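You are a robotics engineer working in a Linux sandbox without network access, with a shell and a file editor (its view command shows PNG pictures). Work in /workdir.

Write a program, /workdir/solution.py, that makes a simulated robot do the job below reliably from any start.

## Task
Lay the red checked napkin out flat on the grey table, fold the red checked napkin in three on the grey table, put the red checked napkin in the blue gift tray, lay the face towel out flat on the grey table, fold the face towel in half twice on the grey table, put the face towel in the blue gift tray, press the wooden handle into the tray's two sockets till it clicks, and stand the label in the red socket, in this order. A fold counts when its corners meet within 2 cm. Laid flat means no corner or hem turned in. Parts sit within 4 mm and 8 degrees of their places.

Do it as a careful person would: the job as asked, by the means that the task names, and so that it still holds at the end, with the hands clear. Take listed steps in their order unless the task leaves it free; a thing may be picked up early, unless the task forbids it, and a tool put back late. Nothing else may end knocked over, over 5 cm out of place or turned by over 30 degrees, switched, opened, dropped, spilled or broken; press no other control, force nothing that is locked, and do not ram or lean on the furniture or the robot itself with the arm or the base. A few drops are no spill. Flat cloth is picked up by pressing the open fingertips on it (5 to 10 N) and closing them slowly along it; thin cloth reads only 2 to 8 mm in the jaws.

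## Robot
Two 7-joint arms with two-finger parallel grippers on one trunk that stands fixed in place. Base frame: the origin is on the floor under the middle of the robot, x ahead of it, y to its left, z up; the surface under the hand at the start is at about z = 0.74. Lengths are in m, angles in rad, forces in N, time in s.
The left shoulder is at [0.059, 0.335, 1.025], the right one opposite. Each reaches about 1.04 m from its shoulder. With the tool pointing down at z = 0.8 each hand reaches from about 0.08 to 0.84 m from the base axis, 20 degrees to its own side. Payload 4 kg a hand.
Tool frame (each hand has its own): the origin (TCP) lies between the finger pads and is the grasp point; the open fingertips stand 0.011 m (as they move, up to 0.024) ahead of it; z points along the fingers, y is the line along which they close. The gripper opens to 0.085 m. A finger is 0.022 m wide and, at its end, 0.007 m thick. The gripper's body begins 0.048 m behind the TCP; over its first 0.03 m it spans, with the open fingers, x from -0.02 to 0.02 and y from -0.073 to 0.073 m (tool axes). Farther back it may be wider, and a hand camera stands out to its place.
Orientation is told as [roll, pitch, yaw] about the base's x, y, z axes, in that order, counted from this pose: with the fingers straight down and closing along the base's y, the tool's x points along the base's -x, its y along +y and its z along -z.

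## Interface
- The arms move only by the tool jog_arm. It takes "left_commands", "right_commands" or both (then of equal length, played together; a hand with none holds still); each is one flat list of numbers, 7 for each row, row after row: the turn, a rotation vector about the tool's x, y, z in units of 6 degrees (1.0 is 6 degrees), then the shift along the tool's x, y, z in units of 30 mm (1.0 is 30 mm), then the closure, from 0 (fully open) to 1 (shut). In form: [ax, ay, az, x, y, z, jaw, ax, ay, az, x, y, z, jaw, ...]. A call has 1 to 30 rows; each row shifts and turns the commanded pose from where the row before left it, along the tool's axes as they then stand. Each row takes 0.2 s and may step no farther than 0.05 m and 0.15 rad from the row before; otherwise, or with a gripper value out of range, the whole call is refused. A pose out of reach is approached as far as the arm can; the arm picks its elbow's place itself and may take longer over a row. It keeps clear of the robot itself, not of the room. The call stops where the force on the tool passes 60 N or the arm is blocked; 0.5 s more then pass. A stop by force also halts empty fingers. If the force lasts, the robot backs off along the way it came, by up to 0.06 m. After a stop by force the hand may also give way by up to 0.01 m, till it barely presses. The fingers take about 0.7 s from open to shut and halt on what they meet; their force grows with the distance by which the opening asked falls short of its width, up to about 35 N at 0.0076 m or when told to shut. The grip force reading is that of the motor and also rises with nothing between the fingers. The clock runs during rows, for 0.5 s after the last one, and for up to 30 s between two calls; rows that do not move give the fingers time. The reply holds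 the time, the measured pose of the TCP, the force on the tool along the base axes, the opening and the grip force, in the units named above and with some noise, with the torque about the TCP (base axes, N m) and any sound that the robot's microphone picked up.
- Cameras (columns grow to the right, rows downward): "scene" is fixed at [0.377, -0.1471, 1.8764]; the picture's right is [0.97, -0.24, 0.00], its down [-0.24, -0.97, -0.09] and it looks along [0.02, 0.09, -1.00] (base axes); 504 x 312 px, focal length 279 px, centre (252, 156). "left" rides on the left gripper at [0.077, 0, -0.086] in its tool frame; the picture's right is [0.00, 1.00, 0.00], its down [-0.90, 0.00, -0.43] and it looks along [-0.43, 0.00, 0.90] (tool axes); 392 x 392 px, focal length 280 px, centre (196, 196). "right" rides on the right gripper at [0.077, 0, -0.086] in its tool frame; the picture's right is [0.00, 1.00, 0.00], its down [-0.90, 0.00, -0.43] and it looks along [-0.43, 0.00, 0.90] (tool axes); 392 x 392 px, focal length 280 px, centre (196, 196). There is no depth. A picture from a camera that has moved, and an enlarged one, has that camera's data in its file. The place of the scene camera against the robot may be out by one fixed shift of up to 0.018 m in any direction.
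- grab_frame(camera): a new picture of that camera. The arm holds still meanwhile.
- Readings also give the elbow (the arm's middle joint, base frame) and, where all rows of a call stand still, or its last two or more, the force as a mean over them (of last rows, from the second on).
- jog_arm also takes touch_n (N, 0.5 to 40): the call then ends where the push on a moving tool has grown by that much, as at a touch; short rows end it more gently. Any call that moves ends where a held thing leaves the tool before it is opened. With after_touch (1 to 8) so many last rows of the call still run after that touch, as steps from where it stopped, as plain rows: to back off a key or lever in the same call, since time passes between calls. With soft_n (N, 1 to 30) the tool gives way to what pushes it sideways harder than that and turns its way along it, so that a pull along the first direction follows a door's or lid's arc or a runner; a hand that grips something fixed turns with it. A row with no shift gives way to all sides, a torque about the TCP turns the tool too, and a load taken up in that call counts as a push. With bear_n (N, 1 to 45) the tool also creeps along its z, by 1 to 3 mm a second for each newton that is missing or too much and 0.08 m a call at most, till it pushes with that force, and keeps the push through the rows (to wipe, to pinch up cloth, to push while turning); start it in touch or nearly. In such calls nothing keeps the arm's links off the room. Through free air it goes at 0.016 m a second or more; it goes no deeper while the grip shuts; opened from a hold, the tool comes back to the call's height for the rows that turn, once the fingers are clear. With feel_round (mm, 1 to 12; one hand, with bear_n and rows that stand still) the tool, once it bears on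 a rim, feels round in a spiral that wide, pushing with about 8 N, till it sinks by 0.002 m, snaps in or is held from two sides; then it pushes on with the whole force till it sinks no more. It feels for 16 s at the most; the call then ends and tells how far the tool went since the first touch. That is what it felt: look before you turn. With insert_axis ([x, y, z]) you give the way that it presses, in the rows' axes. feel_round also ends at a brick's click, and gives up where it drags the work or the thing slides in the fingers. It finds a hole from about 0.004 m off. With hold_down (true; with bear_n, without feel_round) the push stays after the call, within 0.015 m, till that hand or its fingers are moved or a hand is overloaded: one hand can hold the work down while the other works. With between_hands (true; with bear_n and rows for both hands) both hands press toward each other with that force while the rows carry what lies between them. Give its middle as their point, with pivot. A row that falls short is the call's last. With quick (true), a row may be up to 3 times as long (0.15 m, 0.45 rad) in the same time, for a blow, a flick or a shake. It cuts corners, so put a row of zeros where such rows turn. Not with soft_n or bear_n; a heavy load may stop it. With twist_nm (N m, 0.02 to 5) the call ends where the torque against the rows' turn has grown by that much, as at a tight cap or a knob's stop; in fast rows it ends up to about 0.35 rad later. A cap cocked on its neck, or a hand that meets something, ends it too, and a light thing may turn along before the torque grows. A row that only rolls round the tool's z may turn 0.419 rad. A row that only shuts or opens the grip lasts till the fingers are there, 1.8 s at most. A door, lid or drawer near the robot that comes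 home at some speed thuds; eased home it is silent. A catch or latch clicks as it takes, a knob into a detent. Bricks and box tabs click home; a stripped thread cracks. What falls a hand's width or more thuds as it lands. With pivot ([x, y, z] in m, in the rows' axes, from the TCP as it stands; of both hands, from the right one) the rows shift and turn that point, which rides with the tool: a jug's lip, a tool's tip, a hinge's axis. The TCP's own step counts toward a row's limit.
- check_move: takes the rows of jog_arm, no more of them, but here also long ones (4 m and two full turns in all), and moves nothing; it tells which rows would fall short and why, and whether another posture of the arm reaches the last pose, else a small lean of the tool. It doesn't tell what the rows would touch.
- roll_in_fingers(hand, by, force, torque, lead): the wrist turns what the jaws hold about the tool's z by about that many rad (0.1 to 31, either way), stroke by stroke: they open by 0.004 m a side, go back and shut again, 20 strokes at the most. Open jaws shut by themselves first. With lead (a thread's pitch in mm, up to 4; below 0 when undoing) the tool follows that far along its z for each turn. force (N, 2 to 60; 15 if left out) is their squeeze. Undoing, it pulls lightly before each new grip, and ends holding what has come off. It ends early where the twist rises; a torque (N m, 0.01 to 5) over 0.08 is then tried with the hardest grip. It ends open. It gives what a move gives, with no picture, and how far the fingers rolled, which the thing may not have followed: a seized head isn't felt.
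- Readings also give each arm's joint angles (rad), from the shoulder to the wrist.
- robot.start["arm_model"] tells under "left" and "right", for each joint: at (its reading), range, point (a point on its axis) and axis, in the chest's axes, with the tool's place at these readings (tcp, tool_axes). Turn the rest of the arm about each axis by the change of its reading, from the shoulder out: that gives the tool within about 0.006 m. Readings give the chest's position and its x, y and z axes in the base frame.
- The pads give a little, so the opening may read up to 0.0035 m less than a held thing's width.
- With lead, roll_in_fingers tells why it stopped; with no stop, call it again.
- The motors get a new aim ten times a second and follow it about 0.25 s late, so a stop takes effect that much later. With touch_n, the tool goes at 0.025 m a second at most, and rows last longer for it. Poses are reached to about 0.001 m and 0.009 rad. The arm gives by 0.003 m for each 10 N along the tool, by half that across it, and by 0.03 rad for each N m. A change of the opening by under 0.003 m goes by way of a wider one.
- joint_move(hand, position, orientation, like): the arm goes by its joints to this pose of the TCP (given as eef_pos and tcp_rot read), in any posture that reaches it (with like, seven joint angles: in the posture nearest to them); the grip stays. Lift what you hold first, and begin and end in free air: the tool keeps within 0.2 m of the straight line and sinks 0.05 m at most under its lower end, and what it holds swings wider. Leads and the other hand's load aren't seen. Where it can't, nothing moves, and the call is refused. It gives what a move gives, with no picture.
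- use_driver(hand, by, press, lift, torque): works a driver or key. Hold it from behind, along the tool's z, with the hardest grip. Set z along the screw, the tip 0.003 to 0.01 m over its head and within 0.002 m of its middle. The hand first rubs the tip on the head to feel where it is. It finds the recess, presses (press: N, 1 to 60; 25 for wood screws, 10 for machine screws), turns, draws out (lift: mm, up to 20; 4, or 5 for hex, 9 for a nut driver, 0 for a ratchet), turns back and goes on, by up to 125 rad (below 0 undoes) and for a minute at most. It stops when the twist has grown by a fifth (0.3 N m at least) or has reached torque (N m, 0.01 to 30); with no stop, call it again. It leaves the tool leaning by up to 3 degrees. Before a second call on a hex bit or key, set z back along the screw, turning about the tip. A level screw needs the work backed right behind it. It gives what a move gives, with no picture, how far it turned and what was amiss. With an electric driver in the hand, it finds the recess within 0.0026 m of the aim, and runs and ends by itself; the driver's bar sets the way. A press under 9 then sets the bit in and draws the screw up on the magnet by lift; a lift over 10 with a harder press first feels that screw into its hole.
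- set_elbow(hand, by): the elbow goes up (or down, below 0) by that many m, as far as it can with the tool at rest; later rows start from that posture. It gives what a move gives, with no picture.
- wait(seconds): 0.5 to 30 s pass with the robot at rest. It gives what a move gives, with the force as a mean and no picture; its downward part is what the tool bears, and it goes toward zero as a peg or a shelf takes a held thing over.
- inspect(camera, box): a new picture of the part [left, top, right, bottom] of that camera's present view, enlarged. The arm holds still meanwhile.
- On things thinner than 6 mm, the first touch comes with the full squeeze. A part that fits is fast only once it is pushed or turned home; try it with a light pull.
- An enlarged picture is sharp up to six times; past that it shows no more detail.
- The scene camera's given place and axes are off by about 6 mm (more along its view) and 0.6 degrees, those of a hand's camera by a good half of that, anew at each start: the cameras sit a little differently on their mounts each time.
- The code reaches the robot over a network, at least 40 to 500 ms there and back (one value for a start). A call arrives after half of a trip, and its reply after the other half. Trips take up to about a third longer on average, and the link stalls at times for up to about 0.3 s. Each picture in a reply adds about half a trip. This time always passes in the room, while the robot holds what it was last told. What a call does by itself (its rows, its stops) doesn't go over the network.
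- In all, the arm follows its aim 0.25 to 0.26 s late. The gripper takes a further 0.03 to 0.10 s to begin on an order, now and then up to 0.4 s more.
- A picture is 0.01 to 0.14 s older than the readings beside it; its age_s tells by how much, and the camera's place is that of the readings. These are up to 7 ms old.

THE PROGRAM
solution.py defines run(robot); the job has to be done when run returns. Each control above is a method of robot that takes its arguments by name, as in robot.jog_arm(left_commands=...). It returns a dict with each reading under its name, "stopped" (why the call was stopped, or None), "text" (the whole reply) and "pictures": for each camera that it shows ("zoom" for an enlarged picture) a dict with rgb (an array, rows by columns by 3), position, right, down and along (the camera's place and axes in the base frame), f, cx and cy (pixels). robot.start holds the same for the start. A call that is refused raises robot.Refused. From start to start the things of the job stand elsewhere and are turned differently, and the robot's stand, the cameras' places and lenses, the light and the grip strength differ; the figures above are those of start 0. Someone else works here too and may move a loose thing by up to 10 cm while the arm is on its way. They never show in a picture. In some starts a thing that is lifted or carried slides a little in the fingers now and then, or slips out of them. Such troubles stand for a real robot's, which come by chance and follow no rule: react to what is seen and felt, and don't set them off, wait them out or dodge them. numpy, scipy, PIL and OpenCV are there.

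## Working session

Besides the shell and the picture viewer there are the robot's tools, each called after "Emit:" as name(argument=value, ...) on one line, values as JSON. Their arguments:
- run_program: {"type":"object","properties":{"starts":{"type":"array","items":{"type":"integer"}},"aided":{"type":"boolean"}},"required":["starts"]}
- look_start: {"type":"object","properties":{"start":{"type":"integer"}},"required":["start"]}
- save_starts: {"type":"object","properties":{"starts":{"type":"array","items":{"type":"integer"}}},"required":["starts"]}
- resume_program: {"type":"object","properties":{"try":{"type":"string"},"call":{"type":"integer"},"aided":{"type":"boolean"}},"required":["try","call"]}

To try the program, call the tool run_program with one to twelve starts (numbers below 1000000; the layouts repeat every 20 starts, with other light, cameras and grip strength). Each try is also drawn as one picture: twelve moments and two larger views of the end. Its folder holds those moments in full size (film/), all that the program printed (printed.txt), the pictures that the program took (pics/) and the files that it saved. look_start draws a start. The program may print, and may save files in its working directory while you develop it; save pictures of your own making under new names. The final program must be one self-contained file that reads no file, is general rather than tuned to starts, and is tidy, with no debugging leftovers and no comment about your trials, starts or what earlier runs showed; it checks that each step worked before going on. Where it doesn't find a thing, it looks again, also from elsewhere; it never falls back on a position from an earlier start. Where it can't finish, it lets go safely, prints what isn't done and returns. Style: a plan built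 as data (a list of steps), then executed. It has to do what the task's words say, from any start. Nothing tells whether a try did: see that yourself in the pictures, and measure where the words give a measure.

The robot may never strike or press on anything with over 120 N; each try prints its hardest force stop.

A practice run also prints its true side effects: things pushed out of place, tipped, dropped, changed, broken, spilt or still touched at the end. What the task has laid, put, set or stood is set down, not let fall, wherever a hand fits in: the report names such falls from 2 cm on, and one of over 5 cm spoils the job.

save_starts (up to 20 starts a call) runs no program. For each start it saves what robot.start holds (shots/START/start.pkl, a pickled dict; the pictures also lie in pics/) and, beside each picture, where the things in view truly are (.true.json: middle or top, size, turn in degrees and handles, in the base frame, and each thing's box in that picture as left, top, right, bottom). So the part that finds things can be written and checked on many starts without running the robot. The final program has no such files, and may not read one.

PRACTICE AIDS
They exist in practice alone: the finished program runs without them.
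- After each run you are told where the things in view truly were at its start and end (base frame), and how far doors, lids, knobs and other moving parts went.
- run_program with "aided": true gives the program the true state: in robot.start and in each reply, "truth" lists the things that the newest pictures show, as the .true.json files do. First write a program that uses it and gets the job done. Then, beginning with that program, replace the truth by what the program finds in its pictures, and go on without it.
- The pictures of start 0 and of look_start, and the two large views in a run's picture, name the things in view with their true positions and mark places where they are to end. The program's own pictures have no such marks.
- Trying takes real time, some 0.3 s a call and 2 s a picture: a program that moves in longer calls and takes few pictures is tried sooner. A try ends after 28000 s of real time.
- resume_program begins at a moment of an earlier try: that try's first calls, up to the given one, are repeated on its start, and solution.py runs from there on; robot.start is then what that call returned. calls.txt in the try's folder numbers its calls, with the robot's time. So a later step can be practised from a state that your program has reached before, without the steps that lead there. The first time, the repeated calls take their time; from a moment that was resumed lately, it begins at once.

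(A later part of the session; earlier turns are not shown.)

View /workdir/tmp/m.png

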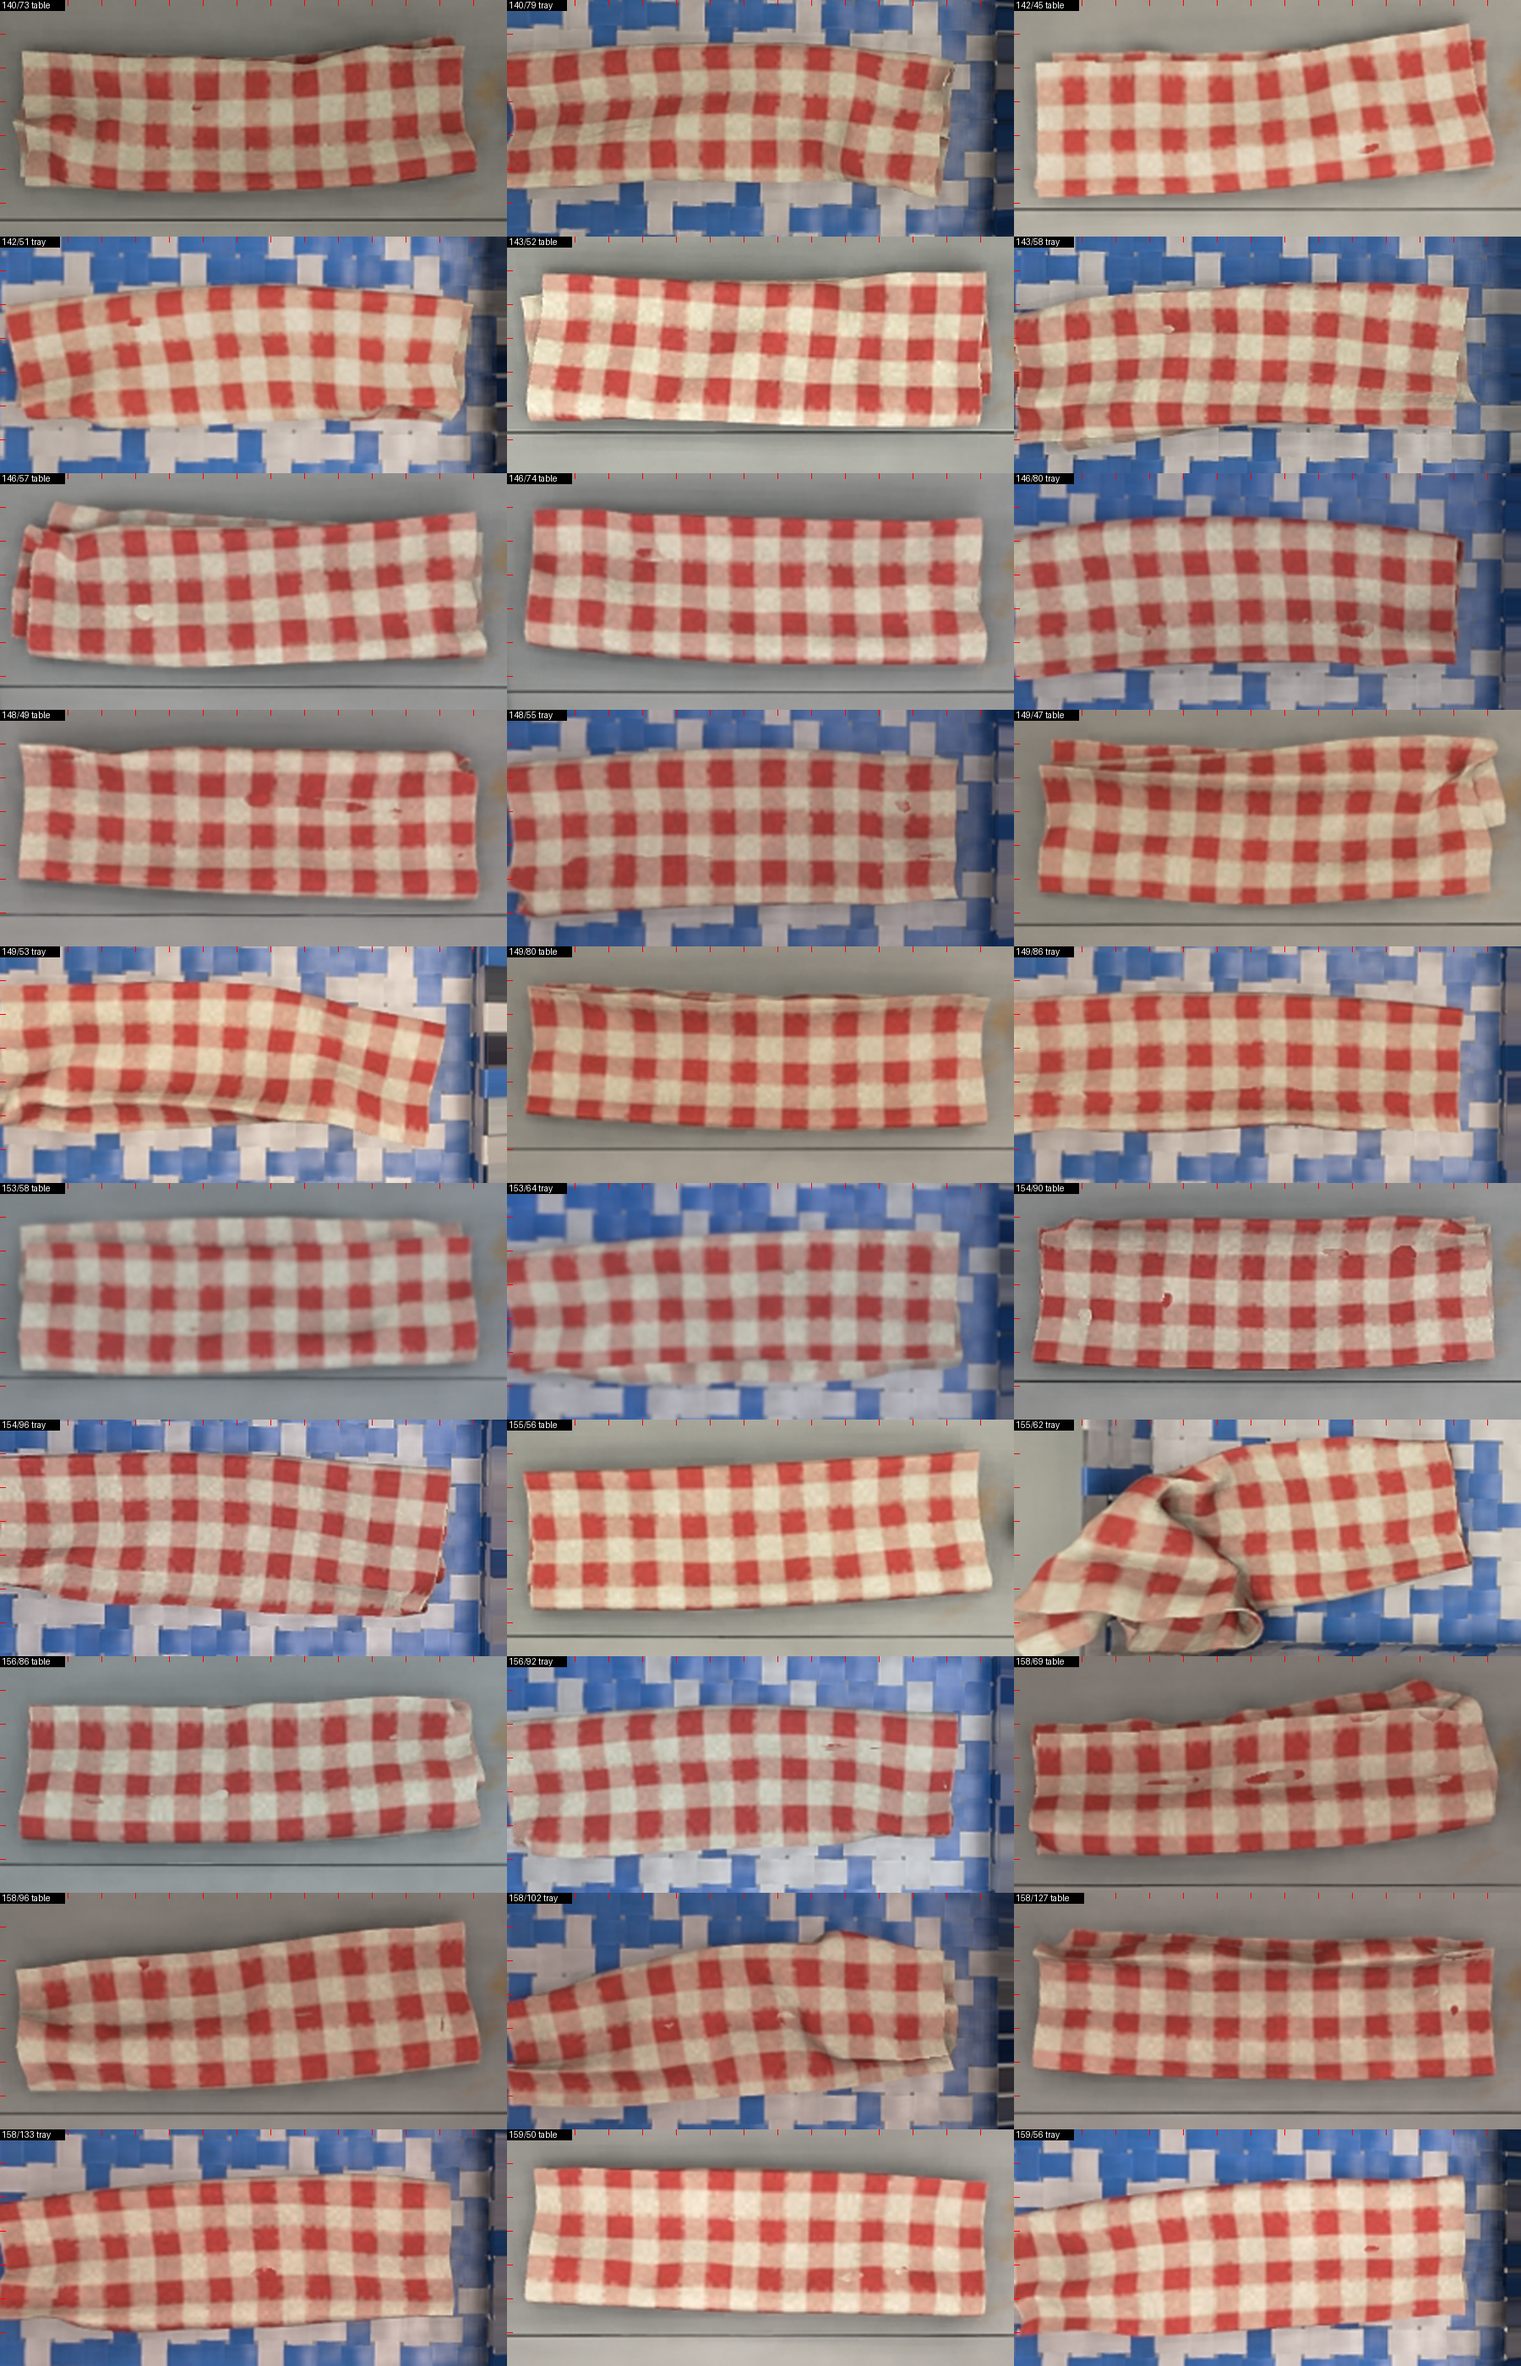

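```bash
cd /workdir; wc -l src/*.py; cat src/10_core.py src/20_view.py
```

```text
   237 src/10_core.py
    89 src/20_view.py
    68 src/25_calibrate.py
   180 src/30_outline.py
    41 src/40_room.py
   178 src/45_worker.py
   222 src/47_things.py
   190 src/50_cloth.py
   255 src/52_spread.py
   164 src/54_fold.py
   199 src/60_fitting.py
    62 src/70_plan.py
   120 src/90_dev.py
  2005 total
import copy
import itertools
from collections import Counter, namedtuple

import cv2
import numpy as np
from scipy import ndimage, optimize
from scipy.spatial.transform import Rotation

HANDS = ("left", "right")
SIDE = {"left": 1.0, "right": -1.0}
FULL_OPENING = 0.0853
QUARTER = np.pi / 2
EASY_POSTURE = np.array([-0.7, 0.3, -0.7, 1.5, 0.1, 1.5, 2.5])      # joint angles with the elbow up and the wrist free to wind
GIVE = np.array([0.00015, 0.00015, 0.0003])   # m the arm yields for each newton


class StepFailed(Exception):
    """A step of the plan could not be brought to its end."""


# ------------------------------------------------------------------ geometry

def unit(v):
    v = np.asarray(v, float)
    return v / max(np.linalg.norm(v), 1e-12)


def heading(angle):
    return np.array([np.cos(angle), np.sin(angle)])


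def bearing(v):
    return float(np.arctan2(v[1], v[0]))


def left_of(v):
    return np.array([-v[1], v[0]])


def nearest_turn(angle, to, period=2 * np.pi):
    """The angle plus the multiple of the period that lies nearest to `to`."""
    return to + (angle - to + period / 2) % period - period / 2


def pose(xy, z, yaw=0.0, pitch=0.0, roll=0.0):
    """A tool pose: position, then yaw (not wrapped, it tells the wrist's winding), pitch and roll."""
    return np.array([xy[0], xy[1], z, yaw, pitch, roll], float)


def axes_of(p):
    (cy, cp, cr), (sy, sp, sr) = np.cos(p[3:]), np.sin(p[3:])
    return np.array([[-cy * cp, cy * sp * sr - sy * cr, -cy * sp * cr - sy * sr],
                     [-sy * cp, sy * sp * sr + cy * cr, -sy * sp * cr + cy * sr],
                     [sp, cp * sr, -cp * cr]])


def pose_of(axes, position, yaw):
    """The pose with these tool axes whose yaw lies nearest to the given one."""
    turn, pitch, roll = Rotation.from_matrix(axes * [-1, 1, -1]).as_euler("ZYX")
    return np.r_[position, nearest_turn(turn, yaw), pitch, roll]


def shifted(p, dx=0.0, dy=0.0, dz=0.0):
    return p + np.array([dx, dy, dz, 0, 0, 0])


def tip_reach(opening):
    """How far the fingertips stand ahead of the TCP at this opening."""
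    return 0.024 - 0.013 * (opening / FULL_OPENING) ** 2.3


# -------------------------------------------------------------------- motion

def sampled(points, marks, times):
    return np.column_stack([np.interp(times, marks, column) for column in points.T])


def rows_for(track):
    """The rows of jog_arm that lead along these poses, each of which has the opening as a seventh number."""
    rows = []
    for before, p in zip(track, track[1:]):
        axes = axes_of(before[:6])
        turn = Rotation.from_matrix(axes.T @ axes_of(p[:6])).as_rotvec() / np.radians(6)
        rows.append([*turn, *(axes.T @ (p[:3] - before[:3]) / 0.03), np.clip(1 - p[6] / FULL_OPENING, 0, 1)])
    return np.array(rows)


def row_sizes(track):
    """Each step of the track, as a share of the longest row allowed."""
    rows = rows_for(track)
    return np.maximum(np.linalg.norm(rows[:, :3], axis=1) / 1.4, np.linalg.norm(rows[:, 3:6], axis=1) / 1.6)


class Reach:
    """What one arm can reach, judged by where its wrist would be."""

    def __init__(self, start, hand):
        model = start["arm_model"][hand]
        points = np.array(model["point"] + [model["tcp"]]) @ np.array(start["chest axes"]) + start["chest position"]
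        self.side = SIDE[hand]
        self.shoulder = points[1]
        self.upper, self.fore, self.hand = np.linalg.norm(np.diff(points[[1, 3, 5, 7]], axis=0), axis=1)

    def to_wrist(self, p):
        return p[:3] - self.hand * axes_of(p)[:, 2] - self.shoulder

    def shortfall(self, p):
        """Above zero where the elbow or the wrist would come too near the end of its range."""
        line = self.to_wrist(p)
        span = np.linalg.norm(line)
        dip = np.arccos(np.clip((span ** 2 + self.fore ** 2 - self.upper ** 2) / (2 * span * self.fore), -1, 1))
        slope = np.arcsin(line[2] / span) - dip
        forearm = np.r_[np.cos(slope) * unit(line[:2]), np.sin(slope)]
        bend = np.arccos(np.clip(forearm @ axes_of(p)[:, 2], -1, 1))
        return max(span - (self.upper + self.fore - 0.02), 0.29 - span, 0.3 * (bend - 1.9))

    def can_wind(self, p):
        return 0.1 < self.side * (p[3] - bearing(self.to_wrist(p))) < 5.7

    def leaned(self, p):
        """The pose, with the tool leaned as far as it takes to bring it within reach."""
        p = p.copy()
        for _ in range(12):
            short = self.shortfall(p)
            if short <= 1e-4:
                break
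            slope = np.array([self.shortfall(p + 1e-3 * np.eye(6)[k]) - short for k in (4, 5)]) / 1e-3
            p[4:] -= unit(slope) * min(0.1, short / max(np.linalg.norm(slope), 1e-6))
        return p


class Arms:
    """Both arms, moved through way points given in the base frame."""

    def __init__(self, robot):
        self.robot = robot
        self.reading = robot.start
        self.aim = {h: np.zeros(6) for h in HANDS}
        self.aim = {h: self.measured(h) for h in HANDS}
        self.gap = {h: FULL_OPENING for h in HANDS}
        self.reach = {h: Reach(robot.start, h) for h in HANDS}
        self.clicks = 0                       # heard so far

    def measured(self, hand):
        roll, pitch, yaw = self.reading[hand + "_tcp_rot"]
        return np.r_[self.reading[hand + "_eef_pos"], nearest_turn(yaw, self.aim[hand][3]), pitch, roll]

    def opening(self, hand):
        return self.reading[hand + "_opening"]

    def holding(self, hand):
        return self.gap[hand] < 0.001 and self.opening(hand) > 0.0006

    def holders(self):
        return [h for h in HANDS if self.holding(h)]

    def force(self, hand):
        return np.array(self.reading[hand + "_ft_force"])

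    def note(self, reply):
        if "left_eef_pos" in reply:
            self.reading = reply
        self.clicks += any("heard" in line and "snap" in line for line in reply["text"].splitlines())
        if 'heard' in reply["text"]: log('#heard', [l for l in reply["text"].splitlines() if 'heard' in l])
        return reply

    def play(self, tracks, gaps=None, **options):
        """Runs one row for each pose of the tracks; gaps holds each hand's opening, or one for each row."""
        count = len(next(iter(tracks.values())))
        tracks = {h: np.column_stack([[self.aim[h], *track], np.r_[self.gap[h], np.broadcast_to((gaps or {}).get(h, self.gap[h]), count)]])
                  for h, track in tracks.items()}
        sizes = np.max([row_sizes(track) for track in tracks.values()], axis=0)
        marks = np.concatenate([k + np.linspace(0, 1, int(size) + 2)[1:] for k, size in enumerate(sizes)])
        tracks = {h: sampled(track, np.arange(count + 1), np.r_[0, marks]) for h, track in tracks.items()}
        rows, count = {h: rows_for(track) for h, track in tracks.items()}, len(marks)
        for first in range(0, count, 30):
            last = min(first + 30, count)
            reply = self.note(self.robot.jog_arm(**{h + "_commands": rows[h][first:last].ravel().tolist() for h in rows}, **options))
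            for hand, track in tracks.items():
                self.aim[hand], self.gap[hand] = track[last, :6], track[last, 6]
            if reply["stopped"] or "bear_n" in options or "out of reach" in reply["text"]:
                for hand in tracks:
                    self.aim[hand] = shifted(self.measured(hand), *(-GIVE * self.force(hand)))
            if reply["stopped"] or "out of reach" in reply["text"]:
                if 'as much as was asked' not in str(reply["stopped"]): log('STOP', str(reply["stopped"])[:70], [l[:260] for l in reply["text"].split("\n") if "out of reach" in l], {h: np.round(self.aim[h], 3).tolist() for h in tracks})
                break
        return reply

    def move(self, paths, gaps=None, speed=0.22, spin=0.7, **options):
        """Moves the hands together through their way points, leaning them where reach asks for it."""
        def durations(points):
            legs = [np.maximum(np.linalg.norm(np.diff(p[:, :3], axis=0), axis=1) / speed,
                               np.linalg.norm(np.diff(p[:, 3:], axis=0), axis=1) / spin) for p in points.values()]
            return np.r_[0, np.cumsum(np.maximum(np.max(legs, axis=0), 1e-6))]

        points = {h: np.vstack([self.aim[h], np.atleast_2d(p)]) for h, p in paths.items()}
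        marks = durations(points)
        points = {h: sampled(p, marks, np.union1d(marks, np.arange(0, marks[-1], 0.04 / speed))) for h, p in points.items()}
        points = {h: np.array([p[0]] + [self.reach[h].leaned(q) for q in p[1:]]) for h, p in points.items()}
        marks = durations(points)
        weights = np.ones(int(np.ceil(marks[-1] / 0.2 + 0.35)))
        if len(weights) > 2:
            weights = np.r_[weights[1:], 0.65, 0.25]
        times = np.cumsum(weights) / weights.sum() * marks[-1]
        return self.play({h: sampled(p, marks, times) for h, p in points.items()}, gaps, **options)

    def take_bearings(self):
        """Takes the measured pose for the commanded one, where the two have drifted apart."""
        for hand in HANDS:
            drift = self.measured(hand) - self.aim[hand]
            if np.linalg.norm(drift[:3]) > 0.003 or np.linalg.norm(drift[3:]) > 0.035:
                log('drift', hand, drift * 1000)
                self.aim[hand] = self.measured(hand)

    def arrived(self, hand, p):
        return np.linalg.norm(self.aim[hand][:3] - p[:3]) < 0.005 and abs(self.aim[hand][3] - p[3]) < 0.06

    def is_contorted(self, hand):
        joints, p = self.reading[hand + "_joint angles"], self.aim[hand]
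        winding = np.pi - SIDE[hand] * (p[3] - bearing(self.reach[hand].to_wrist(p)))
        return joints[1] < -0.35 or abs(joints[2]) > 1.6 or abs(joints[4]) > 1.9 or abs(joints[6] - winding) > np.pi

    def straighten(self, hand, p):
        """Brings the arm to this pose by its joints, in its easy posture, if there is a way."""
        try:
            self.note(self.robot.joint_move(hand=hand, position=p[:3].tolist(), orientation=p[:2:-1].tolist(), like=EASY_POSTURE.tolist()))
        except self.robot.Refused as e:
            log('#REFUSED', str(e)[:300])
            return
        self.aim[hand] = p
        self.aim[hand] = self.measured(hand)
        state(self, 'straightened', [hand])

    def hold(self, gaps, rows=1, **options):
        """Rows that stand still and only work the fingers."""
        return self.play({h: [self.aim[h]] * rows for h in gaps}, gaps, **options)


# -------------------------------------------------------------------- vision

TABLE_Z = 0.74
TABLE_X, TABLE_Y = (0.28, 0.93), (-0.74, 0.54)
CELL = 0.001                                  # m for each cell of a map


def tones_of(rgb):
    """For each pixel how red it is against green, how yellow against blue, and how light, all as logarithms."""
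    red, green, blue = np.moveaxis(np.log(cv2.GaussianBlur(rgb, (0, 0), 0.8) + 4), -1, 0)
    return np.stack([red - green, green - blue, green], -1)


class View:
    """A picture with its camera."""

    def __init__(self, picture):
        self.rgb = np.asarray(picture["rgb"], np.float32)
        self.eye = np.array(picture["position"], float)
        self.axes = Rotation.from_matrix(np.column_stack([picture[k] for k in ("right", "down", "along")])).as_matrix()
        self.f = picture["f"]
        self.centre = np.array([picture["cx"], picture["cy"]]) - 0.5
        self.free = np.ones(self.rgb.shape[:2], np.uint8)

    def remounted(self, error):
        view = copy.copy(self)
        view.eye = self.eye + self.axes @ error[:3]
        view.axes = self.axes @ Rotation.from_rotvec(error[3:]).as_matrix()
        return view

    def blank_fingers(self, tool, opening):
        """Marks the pixels that the camera's own gripper covers."""
        for side in (1, -1):
            points = [(x, side * y, z) for x, z, ys in ((0.013, tip_reach(opening) + 0.001, (-0.002, 0.010)),
                                                        (-0.013, tip_reach(opening) + 0.001, (-0.002, 0.010)),
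                                                        (0.016, -0.035, (-0.006, 0.035)), (0.022, -0.07, (-0.06, 0.05)),
                                                        (-0.022, -0.07, (-0.06, 0.05)))
                      for y in opening / 2 + np.array(ys)]
            pixels = self.project(tool[:3] + np.array(points) @ axes_of(tool).T)
            cv2.fillConvexPoly(self.free, cv2.convexHull(np.clip(pixels, -5000, 5000).astype(np.int32)), 0)

    def project(self, points):
        local = (np.asarray(points, float) - self.eye) @ self.axes
        return self.centre + self.f * local[..., :2] / np.maximum(local[..., 2:], 1e-6)

    def ray(self, pixels):
        flat = (np.asarray(pixels, float) - self.centre) / self.f
        return np.concatenate([flat, np.ones(flat.shape[:-1] + (1,))], -1) @ self.axes.T

    def on_level(self, pixels, z):
        ray = self.ray(pixels)
        return (self.eye + ray * (z - self.eye[2]) / ray[..., 2:])[..., :2]


class Map:
    """A view laid out on a level plane: rows run along the base's x, columns along its y. Tones are told against the table's grey."""

    def __init__(self, view, z, xs=TABLE_X, ys=TABLE_Y):
        self.view, self.z = view, z
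        self.origin = np.array([xs[0], ys[0]])
        x, y = np.meshgrid(np.arange(xs[0], xs[1], CELL), np.arange(ys[0], ys[1], CELL), indexing="ij")
        pixels = view.project(np.stack([x, y, np.full_like(x, z)], -1)).astype(np.float32)
        self.seen = cv2.remap(view.free, pixels[..., 0], pixels[..., 1], cv2.INTER_NEAREST) > 0
        self.rgb = cv2.remap(view.rgb, pixels[..., 0], pixels[..., 1], cv2.INTER_LINEAR, borderMode=cv2.BORDER_REPLICATE)
        tones = tones_of(self.rgb)
        x, y = (e + (v - e) * (view.eye[2] - TABLE_Z) / (view.eye[2] - z) for v, e in zip((x, y), view.eye))
        self.over_table = self.seen & (x > TABLE_X[0]) & (x < TABLE_X[1]) & (y > TABLE_Y[0]) & (y < TABLE_Y[1])
        self.red, self.yellow, self.light = np.moveaxis(tones - grey_of(tones[self.over_table]), -1, 0)

    def place(self, cells):
        return self.origin + CELL * np.asarray(cells, float)

    def cell(self, xy):
        return (np.asarray(xy, float) - self.origin) / CELL


def grey_of(tones):
    """The table's colour: the most frequent light grey among these tones, with its median brightness."""
    tones = tones[(tones[:, 2] > 4.2) & (np.abs(tones[:, :2]).max(-1) < 0.25)][::7]
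    if len(tones) < 20:
        return np.array([0.0, 0.0, 5.0])
    middle = np.median(tones, axis=0)
    for reach in (0.08, 0.05, 0.03, 0.03):
        near = np.linalg.norm(tones[:, :2] - middle[:2], axis=1) < reach
        if near.any():
            middle = np.median(tones[near], axis=0)
    return middle
```

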